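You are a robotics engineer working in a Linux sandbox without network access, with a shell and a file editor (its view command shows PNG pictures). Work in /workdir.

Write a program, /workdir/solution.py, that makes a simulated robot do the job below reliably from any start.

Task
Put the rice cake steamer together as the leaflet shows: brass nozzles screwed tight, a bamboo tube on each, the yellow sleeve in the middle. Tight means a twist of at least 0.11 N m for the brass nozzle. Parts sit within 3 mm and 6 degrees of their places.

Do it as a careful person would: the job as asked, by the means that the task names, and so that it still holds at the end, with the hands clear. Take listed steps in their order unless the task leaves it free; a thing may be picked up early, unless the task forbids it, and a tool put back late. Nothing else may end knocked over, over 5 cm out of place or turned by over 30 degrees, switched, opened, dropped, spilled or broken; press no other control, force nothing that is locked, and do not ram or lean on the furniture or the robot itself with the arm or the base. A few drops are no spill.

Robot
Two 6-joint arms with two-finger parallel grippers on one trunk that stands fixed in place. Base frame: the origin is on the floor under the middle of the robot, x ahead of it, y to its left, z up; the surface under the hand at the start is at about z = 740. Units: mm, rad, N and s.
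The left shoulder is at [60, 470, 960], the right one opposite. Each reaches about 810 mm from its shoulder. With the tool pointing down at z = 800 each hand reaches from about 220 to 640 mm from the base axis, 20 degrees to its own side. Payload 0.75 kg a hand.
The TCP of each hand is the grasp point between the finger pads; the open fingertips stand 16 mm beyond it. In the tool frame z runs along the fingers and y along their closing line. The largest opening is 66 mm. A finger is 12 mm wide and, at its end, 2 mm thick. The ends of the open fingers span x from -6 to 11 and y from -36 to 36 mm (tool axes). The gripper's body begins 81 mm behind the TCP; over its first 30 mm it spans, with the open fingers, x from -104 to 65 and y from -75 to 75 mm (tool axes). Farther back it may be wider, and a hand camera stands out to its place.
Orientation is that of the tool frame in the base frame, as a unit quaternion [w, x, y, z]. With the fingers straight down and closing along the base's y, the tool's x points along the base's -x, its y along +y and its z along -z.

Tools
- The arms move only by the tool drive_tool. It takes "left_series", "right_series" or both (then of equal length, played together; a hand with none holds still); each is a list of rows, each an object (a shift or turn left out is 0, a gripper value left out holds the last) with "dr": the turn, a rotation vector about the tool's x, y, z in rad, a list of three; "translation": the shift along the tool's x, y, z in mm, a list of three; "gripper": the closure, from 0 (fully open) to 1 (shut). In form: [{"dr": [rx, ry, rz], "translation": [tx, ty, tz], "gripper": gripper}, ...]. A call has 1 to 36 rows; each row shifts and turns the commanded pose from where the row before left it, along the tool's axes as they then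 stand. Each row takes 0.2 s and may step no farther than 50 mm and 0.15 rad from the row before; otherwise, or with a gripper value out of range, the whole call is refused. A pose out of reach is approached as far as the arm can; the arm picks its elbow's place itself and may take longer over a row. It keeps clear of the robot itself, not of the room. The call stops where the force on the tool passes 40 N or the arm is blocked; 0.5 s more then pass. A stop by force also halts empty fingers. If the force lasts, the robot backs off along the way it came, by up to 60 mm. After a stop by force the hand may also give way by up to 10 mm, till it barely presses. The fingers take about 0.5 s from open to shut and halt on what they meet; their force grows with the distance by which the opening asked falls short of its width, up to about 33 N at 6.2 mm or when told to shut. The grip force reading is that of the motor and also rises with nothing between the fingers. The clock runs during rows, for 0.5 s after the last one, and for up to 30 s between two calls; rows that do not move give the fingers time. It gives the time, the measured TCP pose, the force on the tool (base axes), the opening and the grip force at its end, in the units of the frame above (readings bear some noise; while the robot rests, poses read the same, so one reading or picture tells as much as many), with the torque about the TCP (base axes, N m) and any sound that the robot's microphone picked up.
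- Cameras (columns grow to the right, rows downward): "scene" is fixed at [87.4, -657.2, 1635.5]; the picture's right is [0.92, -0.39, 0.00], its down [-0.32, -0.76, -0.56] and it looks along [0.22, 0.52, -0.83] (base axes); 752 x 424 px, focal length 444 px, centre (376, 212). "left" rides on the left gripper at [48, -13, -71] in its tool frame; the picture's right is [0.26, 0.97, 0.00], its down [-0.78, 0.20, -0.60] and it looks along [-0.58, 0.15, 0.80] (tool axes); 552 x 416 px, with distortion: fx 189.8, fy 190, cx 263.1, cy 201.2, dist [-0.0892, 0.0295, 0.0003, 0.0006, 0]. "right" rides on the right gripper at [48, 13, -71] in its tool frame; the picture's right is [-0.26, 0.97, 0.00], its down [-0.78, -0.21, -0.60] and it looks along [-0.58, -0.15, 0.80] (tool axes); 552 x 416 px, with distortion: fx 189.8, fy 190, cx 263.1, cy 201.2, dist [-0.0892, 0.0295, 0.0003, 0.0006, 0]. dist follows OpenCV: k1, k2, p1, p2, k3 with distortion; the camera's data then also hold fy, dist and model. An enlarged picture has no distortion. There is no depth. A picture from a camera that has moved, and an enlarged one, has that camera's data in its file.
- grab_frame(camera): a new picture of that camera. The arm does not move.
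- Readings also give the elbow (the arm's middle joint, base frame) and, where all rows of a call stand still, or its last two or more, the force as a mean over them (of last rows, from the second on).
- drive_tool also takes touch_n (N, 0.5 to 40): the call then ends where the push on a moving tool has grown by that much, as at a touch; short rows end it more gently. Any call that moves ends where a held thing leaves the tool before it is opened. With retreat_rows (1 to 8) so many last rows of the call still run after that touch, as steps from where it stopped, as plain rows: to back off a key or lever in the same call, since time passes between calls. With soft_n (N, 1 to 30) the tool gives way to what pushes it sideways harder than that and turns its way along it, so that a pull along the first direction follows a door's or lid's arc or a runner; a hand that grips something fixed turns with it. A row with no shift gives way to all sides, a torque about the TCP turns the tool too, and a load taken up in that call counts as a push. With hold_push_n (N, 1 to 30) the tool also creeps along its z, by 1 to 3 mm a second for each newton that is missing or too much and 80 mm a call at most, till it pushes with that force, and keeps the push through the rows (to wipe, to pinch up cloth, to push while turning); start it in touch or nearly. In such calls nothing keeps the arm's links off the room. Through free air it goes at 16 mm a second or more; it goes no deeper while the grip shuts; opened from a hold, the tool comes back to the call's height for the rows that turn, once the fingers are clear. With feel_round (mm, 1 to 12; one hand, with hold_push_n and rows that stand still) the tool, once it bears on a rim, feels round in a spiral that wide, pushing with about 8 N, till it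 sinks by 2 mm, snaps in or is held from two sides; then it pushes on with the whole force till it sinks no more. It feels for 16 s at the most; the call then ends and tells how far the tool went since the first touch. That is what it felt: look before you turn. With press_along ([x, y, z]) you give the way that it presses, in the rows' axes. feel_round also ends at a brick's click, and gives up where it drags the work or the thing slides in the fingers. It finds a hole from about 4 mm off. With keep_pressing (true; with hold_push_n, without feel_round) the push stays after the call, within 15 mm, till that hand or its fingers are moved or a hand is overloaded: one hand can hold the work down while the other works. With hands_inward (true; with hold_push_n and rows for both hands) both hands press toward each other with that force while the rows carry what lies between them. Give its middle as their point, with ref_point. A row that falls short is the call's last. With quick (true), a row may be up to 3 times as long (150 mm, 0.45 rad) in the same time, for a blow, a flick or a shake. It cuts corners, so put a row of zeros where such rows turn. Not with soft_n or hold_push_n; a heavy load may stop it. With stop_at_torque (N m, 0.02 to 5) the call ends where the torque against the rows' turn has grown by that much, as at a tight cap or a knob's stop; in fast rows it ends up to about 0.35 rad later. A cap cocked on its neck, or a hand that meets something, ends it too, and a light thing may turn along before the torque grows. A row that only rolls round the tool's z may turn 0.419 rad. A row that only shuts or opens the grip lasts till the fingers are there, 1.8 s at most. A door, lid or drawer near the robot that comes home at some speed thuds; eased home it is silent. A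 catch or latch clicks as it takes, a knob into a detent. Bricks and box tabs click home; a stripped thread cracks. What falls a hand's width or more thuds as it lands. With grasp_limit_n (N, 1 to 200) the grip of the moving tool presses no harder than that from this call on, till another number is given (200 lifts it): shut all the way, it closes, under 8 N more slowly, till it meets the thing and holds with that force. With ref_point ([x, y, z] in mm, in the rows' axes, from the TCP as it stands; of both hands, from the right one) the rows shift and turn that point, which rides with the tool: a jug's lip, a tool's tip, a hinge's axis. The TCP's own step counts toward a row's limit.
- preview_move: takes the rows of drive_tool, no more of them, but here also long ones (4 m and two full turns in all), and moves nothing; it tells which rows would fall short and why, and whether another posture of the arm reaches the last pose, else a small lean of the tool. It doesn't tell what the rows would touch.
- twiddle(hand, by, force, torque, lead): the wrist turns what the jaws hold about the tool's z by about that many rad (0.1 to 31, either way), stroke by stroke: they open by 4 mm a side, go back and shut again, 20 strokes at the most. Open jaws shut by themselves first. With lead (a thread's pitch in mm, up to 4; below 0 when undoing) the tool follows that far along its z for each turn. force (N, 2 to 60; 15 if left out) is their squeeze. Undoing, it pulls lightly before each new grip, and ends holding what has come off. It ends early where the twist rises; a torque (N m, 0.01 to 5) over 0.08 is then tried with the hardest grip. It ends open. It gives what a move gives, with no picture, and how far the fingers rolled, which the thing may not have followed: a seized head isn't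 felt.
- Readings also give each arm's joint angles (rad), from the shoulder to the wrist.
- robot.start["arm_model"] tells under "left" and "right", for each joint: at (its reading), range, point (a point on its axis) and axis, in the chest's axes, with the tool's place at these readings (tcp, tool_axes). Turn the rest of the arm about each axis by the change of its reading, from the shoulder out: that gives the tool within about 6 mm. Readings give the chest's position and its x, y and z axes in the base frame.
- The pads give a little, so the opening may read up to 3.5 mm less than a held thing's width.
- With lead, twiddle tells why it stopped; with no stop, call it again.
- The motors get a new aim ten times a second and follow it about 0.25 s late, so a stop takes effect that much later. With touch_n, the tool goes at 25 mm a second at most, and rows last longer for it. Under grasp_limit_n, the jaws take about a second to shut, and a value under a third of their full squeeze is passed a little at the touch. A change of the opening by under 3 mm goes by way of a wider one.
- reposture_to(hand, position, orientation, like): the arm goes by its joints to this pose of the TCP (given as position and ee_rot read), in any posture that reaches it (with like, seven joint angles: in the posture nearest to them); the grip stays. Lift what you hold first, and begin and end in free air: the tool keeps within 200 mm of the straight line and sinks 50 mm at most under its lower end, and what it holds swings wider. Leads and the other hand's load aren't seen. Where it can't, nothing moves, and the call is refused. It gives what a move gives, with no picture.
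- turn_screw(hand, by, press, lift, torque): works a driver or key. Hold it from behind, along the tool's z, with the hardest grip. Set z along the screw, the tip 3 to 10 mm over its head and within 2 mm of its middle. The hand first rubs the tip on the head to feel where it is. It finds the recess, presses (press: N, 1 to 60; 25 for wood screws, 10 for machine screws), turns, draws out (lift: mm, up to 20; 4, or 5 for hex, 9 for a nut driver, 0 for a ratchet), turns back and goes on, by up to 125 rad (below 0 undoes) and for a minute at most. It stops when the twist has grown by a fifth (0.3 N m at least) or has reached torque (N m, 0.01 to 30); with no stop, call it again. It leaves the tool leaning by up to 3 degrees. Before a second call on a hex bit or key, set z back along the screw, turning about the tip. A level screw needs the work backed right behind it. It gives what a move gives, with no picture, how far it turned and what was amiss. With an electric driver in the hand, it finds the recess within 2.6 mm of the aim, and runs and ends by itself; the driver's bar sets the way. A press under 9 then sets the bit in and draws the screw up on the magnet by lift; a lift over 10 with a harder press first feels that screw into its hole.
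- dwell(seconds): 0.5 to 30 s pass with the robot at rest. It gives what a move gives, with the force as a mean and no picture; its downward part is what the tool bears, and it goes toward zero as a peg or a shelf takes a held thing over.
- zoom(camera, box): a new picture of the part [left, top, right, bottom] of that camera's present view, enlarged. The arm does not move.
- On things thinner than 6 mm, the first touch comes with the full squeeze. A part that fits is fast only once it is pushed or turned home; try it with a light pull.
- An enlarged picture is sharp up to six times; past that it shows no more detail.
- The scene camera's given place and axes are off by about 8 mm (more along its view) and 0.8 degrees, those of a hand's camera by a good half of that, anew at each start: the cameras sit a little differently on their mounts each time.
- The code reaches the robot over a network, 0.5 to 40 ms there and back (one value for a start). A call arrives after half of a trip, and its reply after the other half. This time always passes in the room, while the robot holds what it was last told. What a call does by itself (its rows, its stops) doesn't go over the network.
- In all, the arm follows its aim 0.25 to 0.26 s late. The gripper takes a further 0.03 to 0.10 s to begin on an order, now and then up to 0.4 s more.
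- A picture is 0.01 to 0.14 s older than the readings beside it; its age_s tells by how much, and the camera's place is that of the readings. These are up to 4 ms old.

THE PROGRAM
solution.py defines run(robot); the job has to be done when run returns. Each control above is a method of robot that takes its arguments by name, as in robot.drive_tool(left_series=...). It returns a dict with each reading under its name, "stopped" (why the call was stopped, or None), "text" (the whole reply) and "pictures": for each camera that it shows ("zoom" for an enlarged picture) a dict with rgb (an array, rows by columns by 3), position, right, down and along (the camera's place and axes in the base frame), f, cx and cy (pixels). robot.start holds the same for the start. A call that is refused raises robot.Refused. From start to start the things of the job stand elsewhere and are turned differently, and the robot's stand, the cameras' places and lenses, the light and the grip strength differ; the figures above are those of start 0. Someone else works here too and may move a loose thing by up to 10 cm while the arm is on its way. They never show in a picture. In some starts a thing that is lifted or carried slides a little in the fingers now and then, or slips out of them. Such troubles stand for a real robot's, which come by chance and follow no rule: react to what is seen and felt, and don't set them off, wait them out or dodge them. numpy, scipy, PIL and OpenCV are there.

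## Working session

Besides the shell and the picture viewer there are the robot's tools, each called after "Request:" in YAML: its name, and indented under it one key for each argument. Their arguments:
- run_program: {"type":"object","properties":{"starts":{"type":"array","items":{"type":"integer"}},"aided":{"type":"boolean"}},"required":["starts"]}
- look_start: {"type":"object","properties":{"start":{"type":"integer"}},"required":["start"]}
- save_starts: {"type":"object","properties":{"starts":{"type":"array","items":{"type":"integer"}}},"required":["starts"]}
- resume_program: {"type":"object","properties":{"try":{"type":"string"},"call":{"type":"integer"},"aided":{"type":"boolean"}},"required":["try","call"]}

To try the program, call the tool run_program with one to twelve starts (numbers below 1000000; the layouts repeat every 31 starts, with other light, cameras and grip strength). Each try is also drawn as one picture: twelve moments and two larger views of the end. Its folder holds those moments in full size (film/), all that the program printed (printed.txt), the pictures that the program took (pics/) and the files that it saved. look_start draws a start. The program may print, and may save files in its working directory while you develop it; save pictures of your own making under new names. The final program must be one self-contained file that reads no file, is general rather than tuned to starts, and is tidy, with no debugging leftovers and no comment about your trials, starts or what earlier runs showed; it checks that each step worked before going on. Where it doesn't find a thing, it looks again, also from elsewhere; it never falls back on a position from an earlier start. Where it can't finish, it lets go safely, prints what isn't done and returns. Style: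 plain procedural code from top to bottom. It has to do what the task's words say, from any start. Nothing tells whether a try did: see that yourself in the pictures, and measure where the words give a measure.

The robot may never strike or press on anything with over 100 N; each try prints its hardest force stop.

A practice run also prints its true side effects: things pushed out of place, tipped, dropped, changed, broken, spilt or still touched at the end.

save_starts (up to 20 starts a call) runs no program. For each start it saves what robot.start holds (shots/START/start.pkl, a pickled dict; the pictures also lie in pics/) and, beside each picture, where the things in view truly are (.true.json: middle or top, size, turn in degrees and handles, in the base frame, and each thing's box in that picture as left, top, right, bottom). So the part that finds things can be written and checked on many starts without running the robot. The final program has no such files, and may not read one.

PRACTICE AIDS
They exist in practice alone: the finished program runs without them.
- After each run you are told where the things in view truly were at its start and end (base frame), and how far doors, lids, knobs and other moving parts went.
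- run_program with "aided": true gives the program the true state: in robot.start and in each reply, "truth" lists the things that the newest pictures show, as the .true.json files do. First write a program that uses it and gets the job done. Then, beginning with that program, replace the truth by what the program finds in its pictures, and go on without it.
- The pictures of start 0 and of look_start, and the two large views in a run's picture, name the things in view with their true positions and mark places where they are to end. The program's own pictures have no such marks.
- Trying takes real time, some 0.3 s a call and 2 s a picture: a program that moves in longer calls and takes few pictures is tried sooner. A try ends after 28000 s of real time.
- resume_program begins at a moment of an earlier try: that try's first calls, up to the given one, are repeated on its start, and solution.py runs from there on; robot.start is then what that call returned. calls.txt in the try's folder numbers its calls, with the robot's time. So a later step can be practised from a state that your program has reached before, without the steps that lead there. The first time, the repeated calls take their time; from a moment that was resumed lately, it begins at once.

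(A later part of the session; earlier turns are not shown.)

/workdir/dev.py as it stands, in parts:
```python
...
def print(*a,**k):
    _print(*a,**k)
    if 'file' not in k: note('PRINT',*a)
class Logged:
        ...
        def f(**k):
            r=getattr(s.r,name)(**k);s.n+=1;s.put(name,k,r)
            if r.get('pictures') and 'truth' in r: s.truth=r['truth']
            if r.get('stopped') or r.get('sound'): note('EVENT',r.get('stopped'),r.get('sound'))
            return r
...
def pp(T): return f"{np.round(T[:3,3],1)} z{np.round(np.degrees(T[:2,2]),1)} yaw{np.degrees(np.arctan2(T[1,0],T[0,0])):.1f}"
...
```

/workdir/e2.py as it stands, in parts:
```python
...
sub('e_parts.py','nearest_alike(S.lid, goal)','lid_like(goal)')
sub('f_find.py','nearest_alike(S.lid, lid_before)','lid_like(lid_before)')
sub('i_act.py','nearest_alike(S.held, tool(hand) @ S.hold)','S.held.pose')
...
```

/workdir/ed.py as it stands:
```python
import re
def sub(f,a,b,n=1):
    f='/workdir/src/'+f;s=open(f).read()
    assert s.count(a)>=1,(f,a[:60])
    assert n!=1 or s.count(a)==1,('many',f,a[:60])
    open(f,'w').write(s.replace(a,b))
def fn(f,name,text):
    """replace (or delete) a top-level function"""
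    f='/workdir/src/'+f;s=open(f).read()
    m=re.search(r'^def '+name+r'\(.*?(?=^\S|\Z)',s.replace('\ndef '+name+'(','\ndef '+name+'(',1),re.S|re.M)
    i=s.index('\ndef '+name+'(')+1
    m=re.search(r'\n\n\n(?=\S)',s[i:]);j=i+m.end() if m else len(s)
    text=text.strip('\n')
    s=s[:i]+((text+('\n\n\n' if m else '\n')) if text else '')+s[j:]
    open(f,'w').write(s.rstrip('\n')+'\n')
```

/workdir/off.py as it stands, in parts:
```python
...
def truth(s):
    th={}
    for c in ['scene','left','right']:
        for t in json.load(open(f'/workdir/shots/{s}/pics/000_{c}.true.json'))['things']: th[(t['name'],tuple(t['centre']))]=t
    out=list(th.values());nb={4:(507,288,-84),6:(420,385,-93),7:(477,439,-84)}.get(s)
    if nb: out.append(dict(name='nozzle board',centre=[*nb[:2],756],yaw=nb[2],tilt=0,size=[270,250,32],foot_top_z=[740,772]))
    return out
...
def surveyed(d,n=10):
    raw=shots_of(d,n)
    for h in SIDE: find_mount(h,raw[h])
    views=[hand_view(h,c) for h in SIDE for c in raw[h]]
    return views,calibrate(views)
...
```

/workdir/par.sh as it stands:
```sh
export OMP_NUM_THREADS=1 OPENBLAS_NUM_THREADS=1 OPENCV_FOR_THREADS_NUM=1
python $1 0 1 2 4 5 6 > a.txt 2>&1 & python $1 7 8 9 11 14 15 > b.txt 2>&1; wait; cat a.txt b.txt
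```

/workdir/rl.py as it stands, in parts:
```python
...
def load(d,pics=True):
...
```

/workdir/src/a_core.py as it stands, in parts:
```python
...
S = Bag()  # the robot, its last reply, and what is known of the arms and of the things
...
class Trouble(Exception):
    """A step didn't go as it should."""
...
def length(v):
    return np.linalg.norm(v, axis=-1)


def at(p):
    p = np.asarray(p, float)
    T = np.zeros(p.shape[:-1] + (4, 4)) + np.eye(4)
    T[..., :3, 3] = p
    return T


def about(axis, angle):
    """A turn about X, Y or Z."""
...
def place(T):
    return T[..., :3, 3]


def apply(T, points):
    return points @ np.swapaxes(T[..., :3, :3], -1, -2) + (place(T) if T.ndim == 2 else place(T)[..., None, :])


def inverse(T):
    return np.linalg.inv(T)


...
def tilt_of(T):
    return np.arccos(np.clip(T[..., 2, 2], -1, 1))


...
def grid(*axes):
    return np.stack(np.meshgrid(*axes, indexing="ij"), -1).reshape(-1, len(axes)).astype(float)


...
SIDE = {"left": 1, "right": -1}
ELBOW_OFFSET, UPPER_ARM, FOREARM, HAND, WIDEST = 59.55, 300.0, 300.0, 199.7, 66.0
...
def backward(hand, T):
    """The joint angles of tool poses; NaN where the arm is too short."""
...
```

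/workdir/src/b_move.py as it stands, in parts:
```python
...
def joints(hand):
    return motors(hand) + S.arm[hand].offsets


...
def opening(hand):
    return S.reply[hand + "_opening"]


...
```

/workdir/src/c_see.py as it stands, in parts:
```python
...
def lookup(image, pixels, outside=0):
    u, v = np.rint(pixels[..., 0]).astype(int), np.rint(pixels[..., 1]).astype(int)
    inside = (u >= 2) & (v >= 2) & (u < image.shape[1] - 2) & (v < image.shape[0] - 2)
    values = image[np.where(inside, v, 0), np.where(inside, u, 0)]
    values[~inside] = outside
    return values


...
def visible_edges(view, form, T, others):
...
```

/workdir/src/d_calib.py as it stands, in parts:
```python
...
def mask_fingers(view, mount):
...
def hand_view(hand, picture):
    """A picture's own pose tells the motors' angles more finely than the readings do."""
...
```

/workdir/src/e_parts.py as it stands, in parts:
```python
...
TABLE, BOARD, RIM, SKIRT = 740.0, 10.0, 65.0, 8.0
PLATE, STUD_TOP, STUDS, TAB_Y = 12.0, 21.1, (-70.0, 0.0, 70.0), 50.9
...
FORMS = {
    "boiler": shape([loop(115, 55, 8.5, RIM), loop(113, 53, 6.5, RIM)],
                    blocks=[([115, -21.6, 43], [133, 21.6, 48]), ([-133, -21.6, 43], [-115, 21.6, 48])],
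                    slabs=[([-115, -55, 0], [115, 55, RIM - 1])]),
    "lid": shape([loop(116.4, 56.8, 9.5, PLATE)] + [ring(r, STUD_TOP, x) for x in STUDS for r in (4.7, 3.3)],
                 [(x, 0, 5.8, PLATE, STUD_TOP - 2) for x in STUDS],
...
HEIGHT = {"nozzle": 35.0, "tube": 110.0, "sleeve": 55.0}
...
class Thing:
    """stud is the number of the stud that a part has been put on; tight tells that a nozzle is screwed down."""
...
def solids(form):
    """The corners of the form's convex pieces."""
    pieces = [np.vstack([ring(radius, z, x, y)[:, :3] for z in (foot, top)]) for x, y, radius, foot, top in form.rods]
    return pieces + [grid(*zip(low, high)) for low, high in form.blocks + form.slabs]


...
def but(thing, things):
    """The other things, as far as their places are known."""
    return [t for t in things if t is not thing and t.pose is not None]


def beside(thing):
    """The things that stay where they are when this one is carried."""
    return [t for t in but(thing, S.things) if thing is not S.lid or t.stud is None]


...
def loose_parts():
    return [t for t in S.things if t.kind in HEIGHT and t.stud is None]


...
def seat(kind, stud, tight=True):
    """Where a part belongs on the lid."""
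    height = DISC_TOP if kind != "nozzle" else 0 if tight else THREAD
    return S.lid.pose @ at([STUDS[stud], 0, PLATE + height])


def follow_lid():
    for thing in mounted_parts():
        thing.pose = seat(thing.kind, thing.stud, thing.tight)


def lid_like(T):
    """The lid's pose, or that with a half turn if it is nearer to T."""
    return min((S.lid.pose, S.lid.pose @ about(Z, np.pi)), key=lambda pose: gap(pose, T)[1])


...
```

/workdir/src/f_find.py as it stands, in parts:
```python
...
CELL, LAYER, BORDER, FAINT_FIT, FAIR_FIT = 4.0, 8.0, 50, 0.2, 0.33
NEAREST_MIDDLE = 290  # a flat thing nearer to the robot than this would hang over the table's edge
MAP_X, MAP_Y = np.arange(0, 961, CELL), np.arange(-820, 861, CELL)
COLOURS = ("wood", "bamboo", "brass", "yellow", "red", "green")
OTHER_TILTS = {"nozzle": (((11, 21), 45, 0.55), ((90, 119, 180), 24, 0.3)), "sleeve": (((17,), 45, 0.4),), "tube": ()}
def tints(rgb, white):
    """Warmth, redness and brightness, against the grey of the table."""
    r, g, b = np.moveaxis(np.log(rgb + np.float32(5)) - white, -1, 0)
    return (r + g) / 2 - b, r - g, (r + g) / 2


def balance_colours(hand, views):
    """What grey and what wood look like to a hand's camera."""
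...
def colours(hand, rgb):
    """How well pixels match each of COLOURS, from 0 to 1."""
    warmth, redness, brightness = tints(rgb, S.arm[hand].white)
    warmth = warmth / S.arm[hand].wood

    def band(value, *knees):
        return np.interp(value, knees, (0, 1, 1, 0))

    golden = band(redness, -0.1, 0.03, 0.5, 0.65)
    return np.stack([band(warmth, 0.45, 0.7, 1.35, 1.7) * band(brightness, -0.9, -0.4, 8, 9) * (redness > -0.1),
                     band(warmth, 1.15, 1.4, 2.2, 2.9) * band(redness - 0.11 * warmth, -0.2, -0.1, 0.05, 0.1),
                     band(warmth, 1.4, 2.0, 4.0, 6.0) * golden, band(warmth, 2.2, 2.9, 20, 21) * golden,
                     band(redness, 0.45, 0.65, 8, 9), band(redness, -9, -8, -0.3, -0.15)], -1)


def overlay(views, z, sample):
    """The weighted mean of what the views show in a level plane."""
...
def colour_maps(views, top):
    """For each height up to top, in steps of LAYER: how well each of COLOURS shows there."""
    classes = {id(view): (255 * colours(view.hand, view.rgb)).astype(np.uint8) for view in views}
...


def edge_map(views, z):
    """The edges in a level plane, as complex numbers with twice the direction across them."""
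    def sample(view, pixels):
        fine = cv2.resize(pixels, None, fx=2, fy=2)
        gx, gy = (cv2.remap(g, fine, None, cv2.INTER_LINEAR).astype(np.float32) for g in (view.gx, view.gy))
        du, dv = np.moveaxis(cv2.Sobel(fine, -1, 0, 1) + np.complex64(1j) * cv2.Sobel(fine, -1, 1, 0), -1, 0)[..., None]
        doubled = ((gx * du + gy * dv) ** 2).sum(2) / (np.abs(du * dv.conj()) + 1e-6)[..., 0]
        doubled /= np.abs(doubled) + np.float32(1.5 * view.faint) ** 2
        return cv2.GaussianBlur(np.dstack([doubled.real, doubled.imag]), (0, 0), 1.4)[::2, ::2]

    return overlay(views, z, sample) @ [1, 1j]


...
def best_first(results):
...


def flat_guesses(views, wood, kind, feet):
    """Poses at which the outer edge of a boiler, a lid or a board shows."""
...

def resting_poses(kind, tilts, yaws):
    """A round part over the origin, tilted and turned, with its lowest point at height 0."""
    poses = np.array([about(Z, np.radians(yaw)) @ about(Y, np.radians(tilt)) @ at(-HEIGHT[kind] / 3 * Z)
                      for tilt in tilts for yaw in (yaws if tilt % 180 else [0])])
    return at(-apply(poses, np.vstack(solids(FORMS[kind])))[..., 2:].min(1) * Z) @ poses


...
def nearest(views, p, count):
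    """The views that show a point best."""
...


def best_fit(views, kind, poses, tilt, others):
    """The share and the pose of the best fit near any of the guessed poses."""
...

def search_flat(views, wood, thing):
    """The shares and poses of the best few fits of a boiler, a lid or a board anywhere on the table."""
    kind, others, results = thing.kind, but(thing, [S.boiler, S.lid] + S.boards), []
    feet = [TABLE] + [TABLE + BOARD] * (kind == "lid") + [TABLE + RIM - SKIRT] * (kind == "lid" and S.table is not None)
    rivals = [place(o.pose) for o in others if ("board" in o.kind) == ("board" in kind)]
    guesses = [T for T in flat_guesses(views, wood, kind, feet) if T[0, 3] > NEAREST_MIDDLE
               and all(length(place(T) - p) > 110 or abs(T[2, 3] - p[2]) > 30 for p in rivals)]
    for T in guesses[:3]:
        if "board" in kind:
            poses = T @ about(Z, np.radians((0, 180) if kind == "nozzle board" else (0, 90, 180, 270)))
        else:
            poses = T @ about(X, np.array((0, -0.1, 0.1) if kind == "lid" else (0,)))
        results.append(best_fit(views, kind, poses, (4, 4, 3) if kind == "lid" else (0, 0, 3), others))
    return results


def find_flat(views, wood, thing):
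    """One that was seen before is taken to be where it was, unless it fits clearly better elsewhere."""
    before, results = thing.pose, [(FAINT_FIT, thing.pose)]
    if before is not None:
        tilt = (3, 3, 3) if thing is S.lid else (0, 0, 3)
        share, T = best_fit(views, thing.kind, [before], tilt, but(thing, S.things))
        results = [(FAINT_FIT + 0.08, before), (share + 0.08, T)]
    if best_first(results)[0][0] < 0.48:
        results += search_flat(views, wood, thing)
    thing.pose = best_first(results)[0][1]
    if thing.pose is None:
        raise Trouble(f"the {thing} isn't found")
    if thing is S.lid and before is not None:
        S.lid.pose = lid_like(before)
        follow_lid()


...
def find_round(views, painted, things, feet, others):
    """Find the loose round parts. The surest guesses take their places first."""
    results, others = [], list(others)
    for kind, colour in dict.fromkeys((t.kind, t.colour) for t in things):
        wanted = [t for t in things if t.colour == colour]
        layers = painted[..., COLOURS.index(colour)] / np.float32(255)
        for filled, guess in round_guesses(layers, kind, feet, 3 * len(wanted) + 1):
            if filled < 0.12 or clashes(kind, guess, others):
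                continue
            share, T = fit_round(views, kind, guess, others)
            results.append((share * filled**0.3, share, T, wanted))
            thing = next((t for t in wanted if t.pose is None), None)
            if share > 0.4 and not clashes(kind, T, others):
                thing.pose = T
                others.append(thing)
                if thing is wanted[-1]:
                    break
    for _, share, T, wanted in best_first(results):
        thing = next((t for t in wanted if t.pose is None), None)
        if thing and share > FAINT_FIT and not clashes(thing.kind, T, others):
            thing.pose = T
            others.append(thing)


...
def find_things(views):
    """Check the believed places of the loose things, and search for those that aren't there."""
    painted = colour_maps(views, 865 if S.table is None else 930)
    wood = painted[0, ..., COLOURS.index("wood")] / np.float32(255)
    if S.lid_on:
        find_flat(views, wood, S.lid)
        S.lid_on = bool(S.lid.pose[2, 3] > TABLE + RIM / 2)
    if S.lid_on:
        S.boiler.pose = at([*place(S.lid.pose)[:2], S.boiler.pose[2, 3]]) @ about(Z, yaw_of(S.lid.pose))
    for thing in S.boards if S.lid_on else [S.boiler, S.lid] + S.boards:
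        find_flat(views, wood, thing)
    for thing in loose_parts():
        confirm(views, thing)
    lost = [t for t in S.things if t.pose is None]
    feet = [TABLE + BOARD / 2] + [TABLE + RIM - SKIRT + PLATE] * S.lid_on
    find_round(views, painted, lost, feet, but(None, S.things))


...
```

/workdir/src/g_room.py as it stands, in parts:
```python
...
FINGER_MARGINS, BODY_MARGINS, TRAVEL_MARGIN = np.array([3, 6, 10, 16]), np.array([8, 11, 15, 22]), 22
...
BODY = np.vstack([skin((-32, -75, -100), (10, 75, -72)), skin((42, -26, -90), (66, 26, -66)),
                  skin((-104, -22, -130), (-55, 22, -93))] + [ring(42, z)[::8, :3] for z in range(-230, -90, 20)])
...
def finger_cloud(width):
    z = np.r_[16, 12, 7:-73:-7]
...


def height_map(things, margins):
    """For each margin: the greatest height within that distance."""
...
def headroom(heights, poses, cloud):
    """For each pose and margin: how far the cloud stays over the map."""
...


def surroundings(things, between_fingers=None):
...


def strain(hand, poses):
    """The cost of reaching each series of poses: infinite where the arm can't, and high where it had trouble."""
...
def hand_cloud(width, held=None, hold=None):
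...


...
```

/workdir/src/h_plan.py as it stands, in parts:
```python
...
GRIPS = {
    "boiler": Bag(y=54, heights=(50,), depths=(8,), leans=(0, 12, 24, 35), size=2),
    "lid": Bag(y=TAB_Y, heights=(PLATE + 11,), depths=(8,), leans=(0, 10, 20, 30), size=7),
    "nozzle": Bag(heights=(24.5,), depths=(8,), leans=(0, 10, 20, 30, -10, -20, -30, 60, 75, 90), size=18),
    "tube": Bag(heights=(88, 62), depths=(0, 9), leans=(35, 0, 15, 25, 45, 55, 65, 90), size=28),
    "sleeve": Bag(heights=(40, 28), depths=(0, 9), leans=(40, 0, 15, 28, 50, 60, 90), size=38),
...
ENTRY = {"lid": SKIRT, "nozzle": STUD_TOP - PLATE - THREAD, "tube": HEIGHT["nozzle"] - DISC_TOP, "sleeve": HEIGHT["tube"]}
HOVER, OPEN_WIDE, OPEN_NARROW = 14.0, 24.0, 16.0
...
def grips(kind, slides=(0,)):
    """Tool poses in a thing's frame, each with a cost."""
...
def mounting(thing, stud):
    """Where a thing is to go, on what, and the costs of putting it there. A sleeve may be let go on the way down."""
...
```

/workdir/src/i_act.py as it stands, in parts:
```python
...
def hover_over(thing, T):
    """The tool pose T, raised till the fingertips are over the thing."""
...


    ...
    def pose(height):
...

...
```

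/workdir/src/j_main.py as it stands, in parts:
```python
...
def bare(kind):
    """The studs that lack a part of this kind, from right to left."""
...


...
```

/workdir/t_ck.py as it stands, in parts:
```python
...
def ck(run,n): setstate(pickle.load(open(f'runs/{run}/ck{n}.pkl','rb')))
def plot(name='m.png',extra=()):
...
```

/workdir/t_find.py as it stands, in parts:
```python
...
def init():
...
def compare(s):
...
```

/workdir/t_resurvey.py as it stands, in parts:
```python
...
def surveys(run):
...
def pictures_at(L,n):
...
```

View /workdir/m.png

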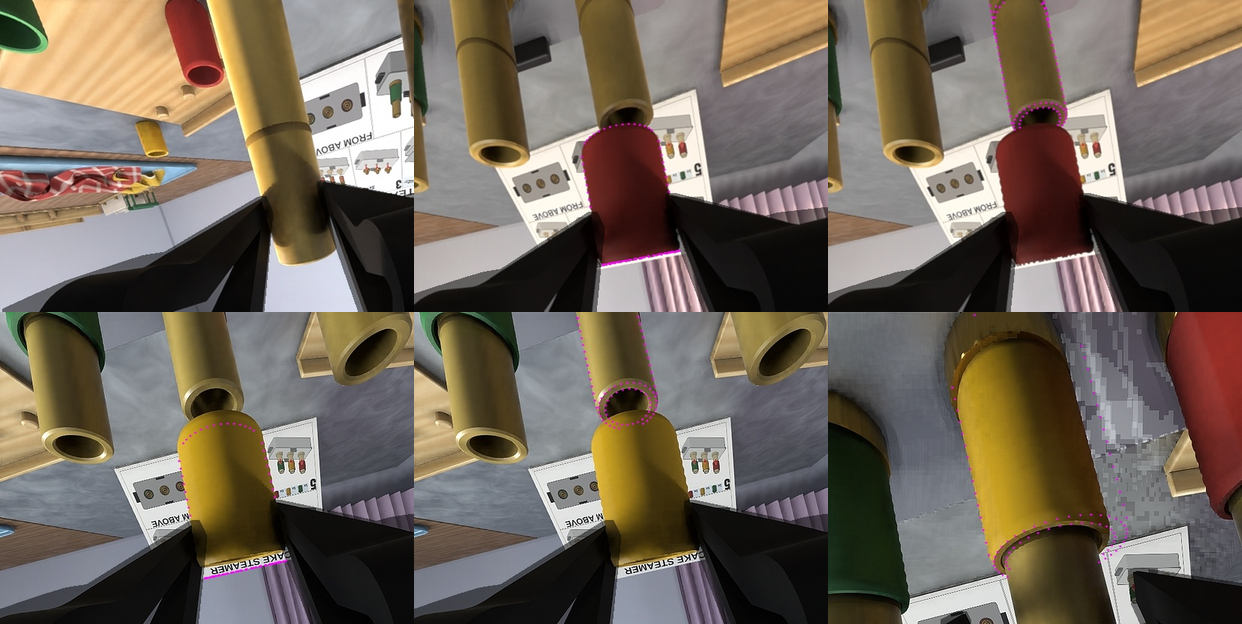

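```bash
cd /workdir && for s in 0 1 5 8 9 10 11 14 15; do echo -n "$s: "; awk '/ grasp /{k=($5=="lid"||$5=="boiler")?$5:$6; printf " %s:",substr(k,1,1)} /lowered/{printf "%s,",$4}' runs/025_start$s/trace.txt; echo; done; head -32 runs/025_start8/trace.txt | cut -c1-150 | grep -vE "sleeve|tube|nozzle"; grep -h "SURVEY 0" runs/02[345]_start8/trace.txt; for s in 0 1 5 8 9 10 11 14 15; do grep -E "in place|seated" runs/025_start$s/trace.txt | awk '{if($3=="seated") printf "S%s/%s/%s ",substr($4,1,1),$5,$6; else printf "%s%s%s ",substr($6,1,1),substr($7,1,1),$8}'; echo; done
```

```text
0:  b: l:-1.0, n:-0.5, n:-0.1, n:-0.7, t:0.1, t:0.3, t:0.5, s:-0.7, s:-0.6, s:-0.0,
1:  b: l:1.8, n:-0.5, n:-0.3, n:-0.0, t:-1.0, t:0.2, t:0.6, t:-0.1, t:0.5, t:0.3, t:2.2, t:0.5, s:-0.1, s:0.4, s:1.2, s:-0.0,
5:  t:2.1, n:0.6, b: l:3.1, n:0.5, n:0.3, n:3.3,-0.1, t:1.3, t:0.7, t:0.2, s:0.5, s:110.7,110.4,0.3, s:3.5,
8:  t:1.5, s:0.2, b: l: l:1.2, n:0.3, n:0.3, n:0.8, t:-0.2, t:0.2, t:0.0, s:0.1, s:109.9,109.4,109.7,108.1,109.5,110.5,109.4,1.6, s:-0.6, s:-0.0,
9:  s:2.2, s:2.4, n:0.4, b: l:1.6, n:4.0,0.6, n:0.5, n:0.4, t:0.6, t:1.9, t:1.7, s:0.9, s:2.0, s:-1.5,
10:  l:1.9, n:0.3, n:-0.3, n: n:-0.2, t:0.0, t:-2.0, t:-0.6, s:-0.5, s:-0.8, s:-1.1,
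11:  t:2.6, b: l:0.2, n:0.0, n:-0.6, n:0.3, t:-0.2, t:0.6, t:-0.1, s:-0.7, s:0.4, s:-0.0,
14:  n:0.1, b: l:-0.2, l:0.9, n:-0.1, n:0.5, n:0.3, t:-0.6, t:0.6,
15:  n:0.0, b: l:1.8, n:-1.5, n:0.3, n:1.1, t:-0.6, t:-1.9, t:-0.8, s:108.7,-0.4, s:-0.3, s:112.2,3.4,
0 0s STEP looking over the table cpu 1 
63 82s SURVEY 0 [[-2.5, -0.1, -1.1, 7.7, -0.5, 1.4], [-0.4, -0.3, 0.0, -0.9, -0.8, 2.4]]
63 82s     boiler None [509.9 -20.6 740. ] z[0. 0.] yaw95.5
63 82s     lid None False
63 82s PRINT While looking over the table: the lid isn't found.
64 112s STEP looking over the table cpu 58 
126 193s SURVEY 1 [[-2.5, -0.1, -1.1, 7.7, -0.5, 1.4], [-0.4, -0.3, 0.0, -0.9, -0.8, 2.4]]
126 193s     boiler None [509.9 -20.4 740. ] z[0. 0.] yaw95.2
126 193s     lid None [505.4 308.9 749.9] z[-4.4 -1.4] yaw97.4
126 193s STEP drawing the boiler within reach cpu 83 
134 228s   gripped True 27.8 33.1
63 81s SURVEY 0 [[-2.4, 0.0, -1.3, 7.7, -0.4, 1.5], [-0.5, -0.3, 0.0, -0.9, -0.8, 2.5]]
63 82s SURVEY 0 [[-2.5, -0.1, -1.1, 7.7, -0.5, 1.4], [-0.4, -0.3, 0.0, -0.9, -0.8, 2.4]]
ST/1.6/0.6 ST/1.2/0.5 sT0.59 sT0.65 sT0.57 tT0.53 tT0.52 tT0.58 
ST/1.9/0.2 ST/1.7/0.3 tT0.66 tT0.54 ST/0.9/0.4 tT0.69 tT0.61 ST/1.5/0.2 tT0.66 tT0.58 ST/1.7/0.3 tT0.65 tT0.62 SF/4.8/0.4 sT0.63 sT0.60 sT0.59 tT0.64 tT0.66 tT0.62 
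ST/3.0/0.6 ST/1.5/0.3 sT0.64 sT0.64 sT0.64 tT0.58 tT0.62 tT0.68 
ST/3.2/0.1 ST/2.4/0.1 sT0.66 tT0.61 tT0.56 tT0.59 ST/2.3/0.2 sT0.52 sT0.68 sT0.68 tT0.46 tT0.58 tT0.54 
ST/4.3/0.4 ST/2.3/0.5 sT0.48 sT0.74 sT0.56 tT0.53 tT0.49 tF0.32 
ST/3.5/0.6 ST/2.4/0.6 ST/1.3/0.7 ST/1.3/0.9 sT0.65 sT0.44 sT0.60 tT0.47 tT0.57 tT0.45 
ST/1.8/0.2 ST/1.9/0.4 ST/1.6/0.4 ST/1.3/0.3 ST/1.2/0.5 ST/1.0/0.5 ST/1.1/0.3 ST/1.8/0.6 ST/1.2/0.4 sT0.53 sT0.56 sT0.65 tT0.58 tT0.59 tT0.51 
ST/2.7/0.4 ST/1.3/0.1 tT0.68 tT0.64 ST/1.6/0.2 tT0.67 tT0.59 ST/3.0/0.3 tT0.69 tT0.71 ST/1.4/0.1 tT0.67 tT0.62 ST/2.3/0.5 tT0.66 tT0.57 ST/3.0/0.2 tT0.55 tT0.61 ST/1.8/0.2 tT0.61 tT0.66 ST/1.9/0.2 tT0.68 tT0.72 ST/1.4/0.2 tT0.69 tT0.57 ST/1.3/0.1 tT0.71 tT0.66 SF/0.8/0.5 tT0.70 tT0.70 SF/0.7/0.3 ST/2.2/0.3 
ST/0.8/0.8 ST/0.9/0.2 sT0.63 sT0.65 tT0.56 tT0.52 tF0.00 
```

```bash
cd /workdir && cat t_views.py | head -20; cat > t_black.py <<'E'
exec(open('t_resurvey.py').read())
run=sys.argv[1];L,sv=surveys(run);n,_,c=sv[int(sys.argv[2])];ck(run,n);P=pictures_at(L,n)
views=[hand_view(h,p) for h in SIDE for p in P[h]]
def dark(view):
    return np.interp(tints(view.rgb,S.arm[view.hand].white)[2],(-1.2,-0.7),(1,0))[...,None].astype(np.float32)
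cl={id(v):dark(v) for v in views}
M=np.array([overlay(views,z,lambda v,p:lookup(cl[id(v)],p))[...,0] for z in np.arange(TABLE+LAYER,880,LAYER)])
im=(M.max(0)*255).astype(np.uint8)[::-1,::-1]
vs=nearest(views,np.array([507,43,789.]),3)
cv2.imwrite('m0.png',cv2.resize(im,None,fx=2.5,fy=2.5))
cv2.imwrite('m1.png',np.hstack([v.rgb[...,::-1] for v in vs[:2]]))
a,b=cv2.imread('m0.png'),cv2.imread('m1.png');cv2.imwrite('m.png',np.vstack([a[:, :1050],b[:,:1050]]))
E
python t_black.py 025_start13 0
```

```text
# collect (view, kind, pose, true) for all logged close measurements
exec(open('t_ck.py').read())
import re,os
def collect(run,want):
    L=load(run,False);cks=sorted(int(f[2:-4]) for f in os.listdir('runs/'+run) if f.startswith('ck'))
    ck(run,cks[0]);out=[]
    for line in open(f'runs/{run}/trace.txt'):
        m=re.match(r'(\d+) \d+s +meas (\w+ )?(\w+) \[(.*?)\] z\[(.*?)\] yaw(\S+) d \[.*?\] (\S+) TRUE \[(.*?)\] (\S+) T(\d+)',line)
        if not m or m[3]!=want: continue
        n=int(m[1]);p=np.array(m[4].split(),float);z=np.radians(np.array(m[5].split(),float))
        if float(m[7])<0.45 or int(m[10])>4: continue
        name,k,r=L[n];S.reply=L[n-1][2];h=k['camera'];pic=dict(r['pictures']['zoom'])
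        pic['rgb']=cv2.imdecode(pic['rgb'],1) if pic['rgb'].ndim<3 else pic['rgb']
        v=hand_view(h,{**pic,"angles": motors(h), "width": opening(h), "tool": read_pose(h)})
        T=at(p)@about(Y,z[0])@about(X,-z[1])@about(Z,D(float(m[6])))
        out.append(Bag(view=v,T=T,true=np.array(m[8].split(','),float),n=n,run=run,held=opening(h)<40,share=float(m[7])))
    return out
```

View /workdir/m.png

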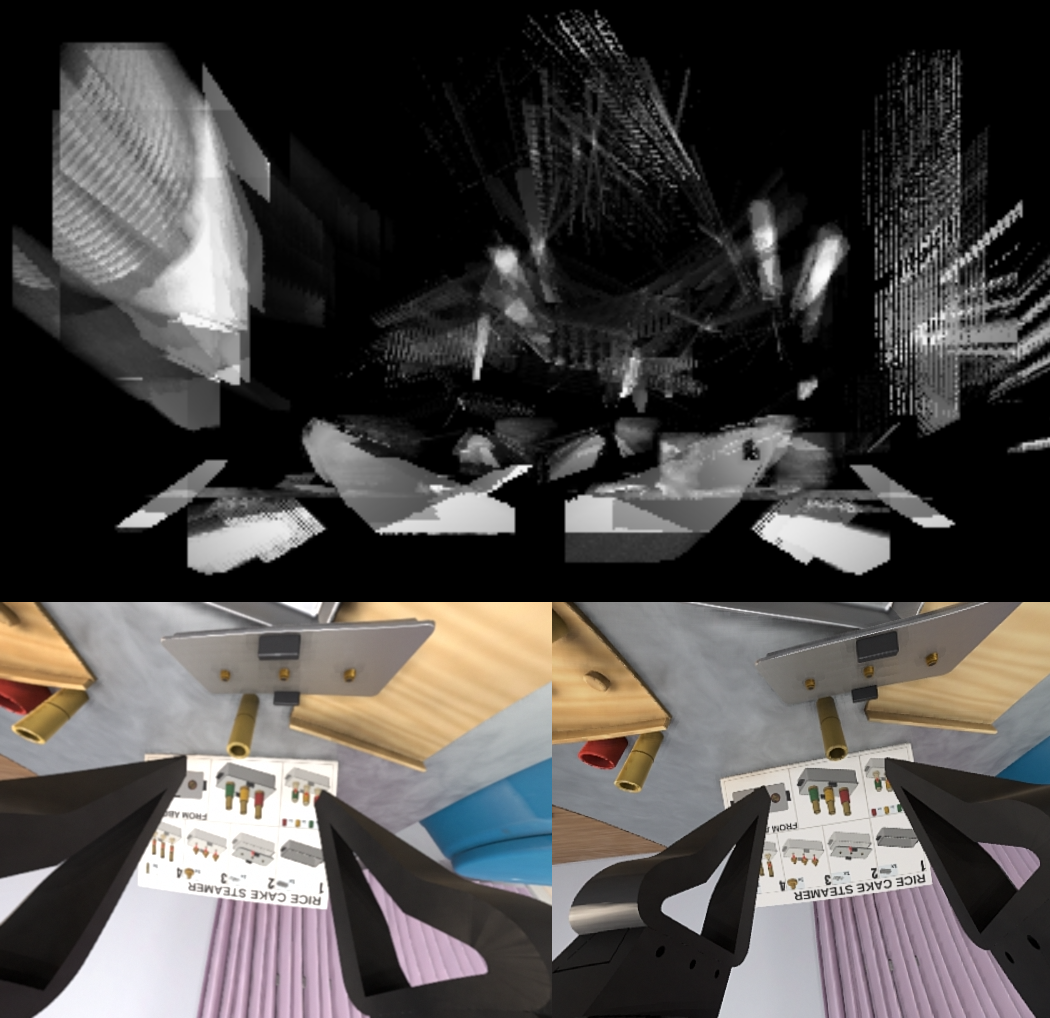

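```bash
cd /workdir && python - <<'E'
from ed import *
sub('f_find.py','COLOURS = ("wood", "bamboo", "brass", "yellow", "red", "green")','COLOURS = ("wood", "bamboo", "brass", "yellow", "red", "green", "dark")')
sub('f_find.py','band(redness, 0.45, 0.65, 8, 9), band(redness, -9, -8, -0.3, -0.15)], -1)','band(redness, 0.45, 0.65, 8, 9), band(redness, -9, -8, -0.3, -0.15),\n                     band(brightness, -9, -8, -1.0, -0.5) * band(warmth, -9, -8, 0.7, 1.4)], -1)')
sub('f_find.py','def resting_poses(','''def lid_guesses(painted, count=4):
    """Poses, however tilted, at which the lid's brass studs and dark tabs show on its bare plate."""
    def shown(layers, points):
        k, i, j = (np.rint((points[..., axis] - low) / step).astype(int).clip(0, size - 1) for axis, low, step, size
                   in zip((2, 0, 1), (TABLE + LAYER, MAP_X[0], MAP_Y[0]), (LAYER, CELL, CELL), layers.shape))
        return layers[k, i, j]

    wood, brass, dark = (painted[..., COLOURS.index(c)] / np.float32(255) for c in ("wood", "brass", "dark"))
    dots = np.array([layer - 1.5 * cv2.GaussianBlur(layer, (0, 0), 4) for layer in brass])
    k, i, j = np.unravel_index(np.argsort(-dots * (MAP_X > NEAREST_MIDDLE)[:, None], None)[:1200], dots.shape)
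    yaw, pitch, bank = np.radians(grid(range(0, 180, 5), range(-28, 29, 7), range(-60, 61, 10))).T
    turns, found = about(Z, yaw) @ about(Y, pitch) @ about(X, bank) @ at(-(PLATE + 5) * Z), []
    studs, tabs = apply(turns, grid(STUDS, [0], [PLATE + 5])), apply(turns, grid((-10, 10), (-TAB_Y, TAB_Y), [PLATE + 9]))
    plate, filled = apply(turns, grid((-95, -35, 35, 95), (-25, 25), [PLATE + 3])), np.maximum(wood, np.maximum(brass, dark))
    for p in np.c_[MAP_X[i], MAP_Y[j], TABLE + LAYER * (k + 1)]:
        score = shown(dots, studs + p).min(1) + shown(dark, tabs + p).mean(1) / 2 - shown(filled, plate + p).mean(1) / 2
        found.append((score.max(), at(p) @ turns[score.argmax()]))
    guesses = []
    for _, T in best_first(found):
        if len(guesses) < count and all(length(place(T) - place(other)) > 12 for other in guesses):
            guesses.append(T)
    return guesses


def resting_poses(''')
E
cat > t_lg.py <<'E'
exec(open('t_resurvey.py').read())
def show(tag,views,top,true):
    t0=time.time();painted=colour_maps(views,top);t1=time.time();G=lid_guesses(painted);t2=time.time()
    out=[]
    for T in G:
        sh,F=best_fit(views,'lid',[T],(5,5,4),but(S.lid,[S.boiler]))
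        out.append(f"{length(apply(T,14*Z)[:2]-true[:2]):.0f}/T{np.degrees(tilt_of(T)):.0f}>{length(apply(F,14*Z)[:2]-true[:2]):.0f}/T{np.degrees(tilt_of(F)):.0f}:{sh:.2f}")
    print(tag,f"{t2-t1:.0f}s",*out,flush=True)
for a in sys.argv[1:]:
    s=int(a)
    views,_=cal(s);S.things=[Thing('boiler'),Thing('lid')];S.boiler,S.lid=S.things
    for h in SIDE: balance_colours(h,views)
    show(s,views,865,np.array(next(u for u in truth(s) if 'lid' in u['name'])['centre']))
run='025_start13';L,sv=surveys(run)
for n,_,c in sv[int(sys.argv[1]!='0')::2][:4]:
    ck(run,n);P=pictures_at(L,n);show(n,[hand_view(h,p) for h in SIDE for p in P[h]],930,np.array([507,43,789.]))
E
sh par.sh t_lg.py
```

```text
0 3s 5/T0>5/T1:0.54 203/T29>208/T28:0.11 198/T17>187/T16:0.11 198/T30>199/T29:0.10
1 3s 219/T55>214/T55:0.13 231/T51>231/T51:0.15 232/T64>225/T65:0.23 3/T7>1/T1:0.48
2 3s 10/T7>5/T2:0.47 4/T0>5/T2:0.50 1085/T34>1081/T34:0.15 1102/T61>1091/T62:0.12
4 3s 7/T0>4/T1:0.49 1023/T55>1020/T56:0.22 955/T62>965/T65:0.15 1105/T53>1117/T55:0.25
5 3s 2/T0>1/T1:0.45 711/T60>703/T61:0.13 707/T55>702/T55:0.17 547/T29>554/T30:0.11
6 3s 503/T23>506/T22:0.13 14/T7>2/T5:0.27 432/T10>420/T11:0.15 231/T36>225/T32:0.17
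241 4s 5/T31>6/T33:0.31 9/T41>5/T37:0.41 705/T53>692/T54:0.30 286/T50>289/T50:0.20
377 3s 5/T31>5/T33:0.30 9/T41>5/T37:0.39 291/T21>280/T19:0.15 292/T62>285/T64:0.19
513 4s 5/T31>5/T32:0.22 9/T41>5/T37:0.39 207/T55>212/T54:0.09 206/T40>208/T39:0.11
649 3s 5/T41>5/T37:0.41 856/T30>867/T30:0.14 864/T40>856/T39:0.12 814/T64>816/T69:0.18
7 3s 5/T7>4/T3:0.35 310/T23>295/T23:0.07 1122/T17>1129/T19:0.16 1101/T30>1088/T28:0.13
8 3s 11/T0>9/T1:0.31 961/T10>972/T9:0.10 1122/T47>1112/T48:0.11 1115/T30>1120/T30:0.15
9 3s 1/T0>1/T1:0.49 495/T31>494/T32:0.09 494/T40>483/T40:0.07 479/T21>485/T20:0.08
11 3s 4/T0>9/T1:0.54 997/T34>1009/T32:0.13 960/T55>950/T58:0.14 175/T41>173/T40:0.07
14 3s 8/T7>7/T4:0.36 384/T34>389/T35:0.14 378/T53>371/T53:0.12 376/T64>368/T67:0.13
15 3s 11/T0>8/T1:0.44 1033/T47>1034/T51:0.12 990/T47>990/T50:0.36 981/T47>977/T50:0.36
309 4s 5/T30>5/T33:0.26 447/T40>446/T41:0.09 441/T14>444/T15:0.09 6/T41>14/T42:0.17
445 4s 5/T31>5/T34:0.33 9/T41>5/T37:0.41 219/T41>216/T42:0.13 217/T40>210/T40:0.09
581 3s 5/T41>5/T37:0.42 674/T21>664/T20:0.15 749/T55>748/T55:0.14 378/T55>379/T55:0.06
717 3s 5/T41>4/T37:0.44 13/T40>7/T37:0.30 208/T40>208/T39:0.16 214/T62>206/T64:0.13
```

```bash
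cd /workdir && python - <<'E'
from ed import *
sub('f_find.py','''    k, i, j = np.unravel_index(np.argsort(-dots * (MAP_X > NEAREST_MIDDLE)[:, None], None)[:1200], dots.shape)
''','''    dots *= (MAP_X > NEAREST_MIDDLE - 70)[:, None] & (MAP_X < 760)[:, None] & (np.abs(MAP_Y) < 660)
    k, i, j = np.unravel_index(np.argsort(-dots, None)[:1200], dots.shape)
''')
sub('f_find.py','''    for p in np.c_[MAP_X[i], MAP_Y[j], TABLE + LAYER * (k + 1)]:
''','''    lowest = apply(turns, solids(FORMS["lid"])[-1])[..., 2].min(1)
    for p in np.c_[MAP_X[i], MAP_Y[j], TABLE + LAYER * (k + 1)]:
''')
sub('f_find.py','''        found.append((score.max(), at(p) @ turns[score.argmax()]))
''','''        score -= (p[2] + lowest < TABLE - 8) | (p[2] + lowest > TABLE + RIM + 15)
        found.append((score.max(), at(p) @ turns[score.argmax()]))
''')
fn('f_find.py','search_flat','''
def search_flat(views, painted, thing):
    """The shares and poses of the best few fits of a boiler, a lid or a board anywhere on the table."""
    kind, others, results = thing.kind, but(thing, [S.boiler, S.lid] + S.boards), []
    feet = [TABLE] + [TABLE + BOARD] * (kind == "lid") + [TABLE + RIM - SKIRT] * (kind == "lid" and S.table is not None)
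    rivals = [place(o.pose) for o in others if ("board" in o.kind) == ("board" in kind)]
    guesses = [T for T in flat_guesses(views, shade(painted, "wood")[0], kind, feet) if T[0, 3] > NEAREST_MIDDLE
               and all(length(place(T) - p) > 110 or abs(T[2, 3] - p[2]) > 30 for p in rivals)]
    for T in guesses[:3] + (lid_guesses(painted) if kind == "lid" else []):
        if kind == "lid":
            roll, pitch, yaw = grid((0, -0.09, 0.09), (0, -0.06, 0.06), (0, -0.04, 0.04)).T
            poses = T @ about(Z, yaw) @ about(Y, pitch) @ about(X, roll)
        else:
            poses = T @ about(Z, np.radians({"boiler": (0,), "nozzle board": (0, 180)}.get(kind, (0, 90, 180, 270))))
        results.append(best_fit(views, kind, poses, (4, 4, 3) if kind == "lid" else (0, 0, 3), others))
    return results
'''.replace('roll, pitch','bank, pitch').replace('about(X, roll)','about(X, bank)'))
fn('f_find.py','find_flat','''
def find_flat(views, painted, thing):
    """One that was seen before is taken to be where it was, unless it fits clearly better elsewhere."""
    before, results = thing.pose, [(FAINT_FIT, None)]
    if before is not None:
        tilt = (3, 3, 3) if thing is S.lid else (0, 0, 3)
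        share, T = best_fit(views, thing.kind, [before], tilt, but(thing, S.things))
        results += [(share + 0.08, T), (FAINT_FIT + 0.08 * (S.lid_on or thing is not S.lid), before)]
    if best_first(results)[0][0] < 0.48:
        results += search_flat(views, painted, thing)
    found = best_first(results)[0][1]
    if found is None:
        raise Trouble(f"the {thing} isn't found")
    thing.pose = found
    if thing is S.lid and before is not None:
        S.lid.pose = lid_like(before)
        follow_lid()
''')
sub('f_find.py','''    wood = painted[0, ..., COLOURS.index("wood")] / np.float32(255)
''','')
sub('f_find.py','find_flat(views, wood, ','find_flat(views, painted, ',0)
sub('f_find.py','painted[..., COLOURS.index(colour)] / np.float32(255)','shade(painted, colour)')
sub('f_find.py','(painted[..., COLOURS.index(c)] / np.float32(255) for c in','(shade(painted, colour) for colour in')
sub('f_find.py','def edge_map(','''def shade(painted, colour):
    return painted[..., COLOURS.index(colour)] / np.float32(255)


def edge_map(''')
E
cat > t_x.py <<'E'
exec(open('t_resurvey.py').read())
import functools
if sys.argv[1]=='0':
  run='025_start13';L,sv=surveys(run)
  for n,_,c in sv[:6]:
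    ck(run,n);P=pictures_at(L,n);views=[hand_view(h,p) for h in SIDE for p in P[h]];t0=time.time();find_things(views)
    print(n,f"{time.time()-t0:.0f}s",pp(S.lid.pose),np.degrees(tilt_of(S.lid.pose)).round(),flush=True)
    if n==241: pickle.dump(S.lid.pose,open('lid13.pkl','wb'))
else:
  exec(open('t_find.py').read().split("if __name__")[0])
  views,(errors,firm,spots)=surveyed('025_start8');init()
  for h in SIDE: balance_colours(h,views)
  find_things(views);print(compare(8))
E
sh par.sh t_x.py
```

```text
241 22s [493.5  43.6 778.1] z[33.6  2. ] yaw99.2 36.0
309 20s [493.3  44.5 775.6] z[33.4  0.9] yaw97.9 36.0
377 21s [494.   43.4 777. ] z[33.7  2.3] yaw99.2 36.0
445 21s [493.6  43.6 777.8] z[33.8  1.8] yaw99.1 36.0
513 25s [494.2  43.6 777.4] z[34.2  1.6] yaw99.1 37.0
581 25s [493.7  43.6 777.7] z[34.1  1.9] yaw99.0 37.0
13 [ 4.47 -5.19] b0 l2 s1 s3 s1 t2 t2(T91/90) t3 n2 n2 n2(T22/21) n1 t1
```

```bash
cd /workdir && cat > t_x.py <<'E'
exec(open('t_resurvey.py').read())
ck('025_start13',241);S.lid.pose=pickle.load(open('lid13.pkl','rb'))
tools,c=grips('lid');around=surroundings(beside(S.lid))
for sw in (0,12,24,36):
  for h in SIDE:
    P=S.lid.pose@tools
    sg=np.sign(P[:,2,1]);P=P@at(8*Z)@about(X,sg*D(sw))@at(-8*Z)
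    st=strain(h,at(np.linspace(0,100,4)[:,None]*Z)@P[:,None])
    kept=(headroom(around[0],P,finger_cloud(31))>1.5)&(headroom(around[1],P,BODY)>0.6*BODY_MARGINS)
    print(sw,h,np.abs(P[0,2,1]).round(2),[(int(np.sign(tools[i,1,3])),round(float(st[i]),1),int(kept[i].sum())) for i in range(len(P)) if np.isfinite(st[i])])
plot()
E
python t_x.py
```

```text
0 left 0.58 []
0 right 0.58 []
12 left 0.4 [(1, 0.5, 4)]
12 right 0.4 []
24 left 0.2 [(1, 1.7, 4), (1, 0.0, 4)]
24 right 0.2 []
36 left 0.0 [(1, 0.0, 4), (1, 0.0, 4), (-1, 1.7, 3)]
36 right 0.0 [(1, 1.2, 4)]
```

```bash
cd /workdir && python - <<'E'
from ed import *
fn('h_plan.py','showing','''
def showing(hand, width, poses, things):
    """How well a hand's camera would fix the things' places from each tool pose, from 0 to 1 for each of them.

    That takes edges which run both ways."""
    view, shown = Bag(**vars(S.arm[hand].blank), width=width), np.zeros(len(poses))
    mask_fingers(view, S.arm[hand].mount)
    for k, T in enumerate(poses):
        view.camera = T @ S.arm[hand].mount
        held = [Bag(form=S.held.form, pose=T @ S.hold)] if S.held else []
        for thing in things:
            tangents = visible_edges(view, thing.form, thing.pose, but(thing, but(S.held, S.things)) + held)[1]
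            fewest = np.linalg.eigvalsh(tangents.T @ tangents)[1]
            shown[k] += fewest / (fewest + 12)
    return shown
''')
fn('h_plan.py','viewpoint','''
def viewpoint(things, hands, poses, extra_costs):
    """Of these hands and tool poses, the pair that gives the best view of the things."""
    width = opening(hands[0]) if S.held else WIDEST
    heights = height_map(but(S.held, S.things), [TRAVEL_MARGIN])
    clear, options = headroom(heights, poses, hand_cloud(width, S.held, S.hold))[:, 0] > 20, []
    for hand in hands:
        cost = extra_costs + strain(hand, poses[:, None]) + 0.1 * np.abs(backward(hand, poses) - joints(hand)).sum(1)
        fine = clear & np.isfinite(cost)
        options += [(own, hand, T) for own, T in zip(cost[fine] - 20 * showing(hand, width, poses[fine], things), poses[fine])]
    if not options:
        raise Trouble(f"no camera gets a view of the {things[0]}")
    return min(options, key=lambda option: option[0])[1:]
''')
E
cat > t_x.py <<'E'
exec(open('t_resurvey.py').read())
import os
run='025_start0';cks=sorted(int(f[2:-4]) for f in os.listdir('runs/'+run) if f.startswith('ck'))
seen=set()
for c in cks:
    ck(run,c)
    if S.table is None: continue
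    kind='lid' if not S.lid_on else next((k for k in HEIGHT if bare(k)),None)
    if kind in seen or not kind or any(t.stud is not None and not t.tight for t in S.things if t.kind=='nozzle'): continue
    seen.add(kind);t=S.lid if kind=='lid' else next(p for p in loose_parts() if p.kind==kind)
    tg=mounting(t,None if kind=='lid' else bare(kind)[0]);tools=grips(kind)[0];a=[];b=[]
    for G in tools:
        S.held=None
        b.append(showing('left',GRIPS[kind].size+24,hover_over(t,t.pose@G)[None],[t])[0])
        S.held,S.hold=t,inverse(G);T=at((ENTRY[kind]+HOVER)*Z)@tg.seat@G
        a.append(showing('left',GRIPS[kind].size,T[None],[tg.under])[0])
    S.held=None
    print(kind,'lean',np.array([np.degrees(np.pi-tilt_of(G)) for G in tools]).round().astype(int)[:16]);print(' put ',(np.array(a)*100).astype(int));print(' pick',(np.array(b)*100).astype(int))
E
python t_x.py
```

```text
lid lean [ 0  0 10 10 20 20 30 30  0  0 10 10 20 20 30 30]
 put  [0 0 0 0 0 0 0 0 0 0 0 0 0 0 0 0]
 pick [78 85 77 85 76 84 82 82 85 78 85 77 84 76 82 82]
nozzle lean [ 0 10 20 30 10 20 30 60 75 90]
 put  [72 58 42 57 76 76 77 82 84  0]
 pick [84 83 82 82 83 82 80 82 82 85]
tube lean [35  0 15 25 45 55 65 90 35  0 15 25 45 55 65 90]
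 put  [62 71 72 72 52  0  0  0 70 71 72 73 53  0  0  0 78 71 72 75 67 61 66  0 78 71 72 75 68 63 66  0]
 pick [80 79 80 80 80 76 71 39 80 79 80 80 80 79 73 39 80 79 80 80 80 76 71 39 80 79 80 80 80 79 73 39]
sleeve lean [40  0 15 28 50 60 90 40  0 15 28 50 60 90 40  0]
 put  [72 59 66 71 64 61 70 72 59 66 71 68 62 70 74 59 67 72 74 69  0 74 59 67 72 75 70  0]
 pick [76 76 76 76 77 76 47 77 76 76 76 77 76 56 76 76 76 76 77 76 47 77 76 76 76 77 76 56]
```

```bash
cd /workdir && python - <<'E'
from ed import *
sub('h_plan.py','''but(thing, but(S.held, S.things)) + held)[1]
            fewest = np.linalg.eigvalsh(tangents.T @ tangents)[1]''','''but(thing, but(S.held, S.things)) + held)[1]
            fewest = np.linalg.eigvalsh(tangents[:, :2].T @ tangents[:, :2])[0]''')
E
python t_x.py | grep -v lean
```

```text
 put  [0 0 0 0 0 0 0 0 0 0 0 0 0 0 0 0]
 pick [78 85 77 85 76 84 82 82 85 78 85 77 84 76 82 82]
 put  [72 58 42 57 75 76 77 82 84  0]
 pick [84 83 82 82 83 82 80 82 82 85]
 put  [62 71 72 72 52  0  0  0 70 71 72 73 53  0  0  0 78 71 72 75 67 61 66  0 78 71 72 75 68 63 66  0]
 pick [79 79 79 79 79 75 70 29 79 79 79 79 79 79 71 33 79 79 79 79 79 75 70 29 79 79 79 79 79 79 71 33]
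 put  [72 59 63 66 54 60 69 72 59 63 66 54 59 69 72 59 64 69 60 69  0 72 59 64 68 62 70  0]
 pick [76 76 76 76 77 76 40 77 76 76 76 77 76 40 76 76 76 76 77 76 40 77 76 76 76 77 76 40]
```

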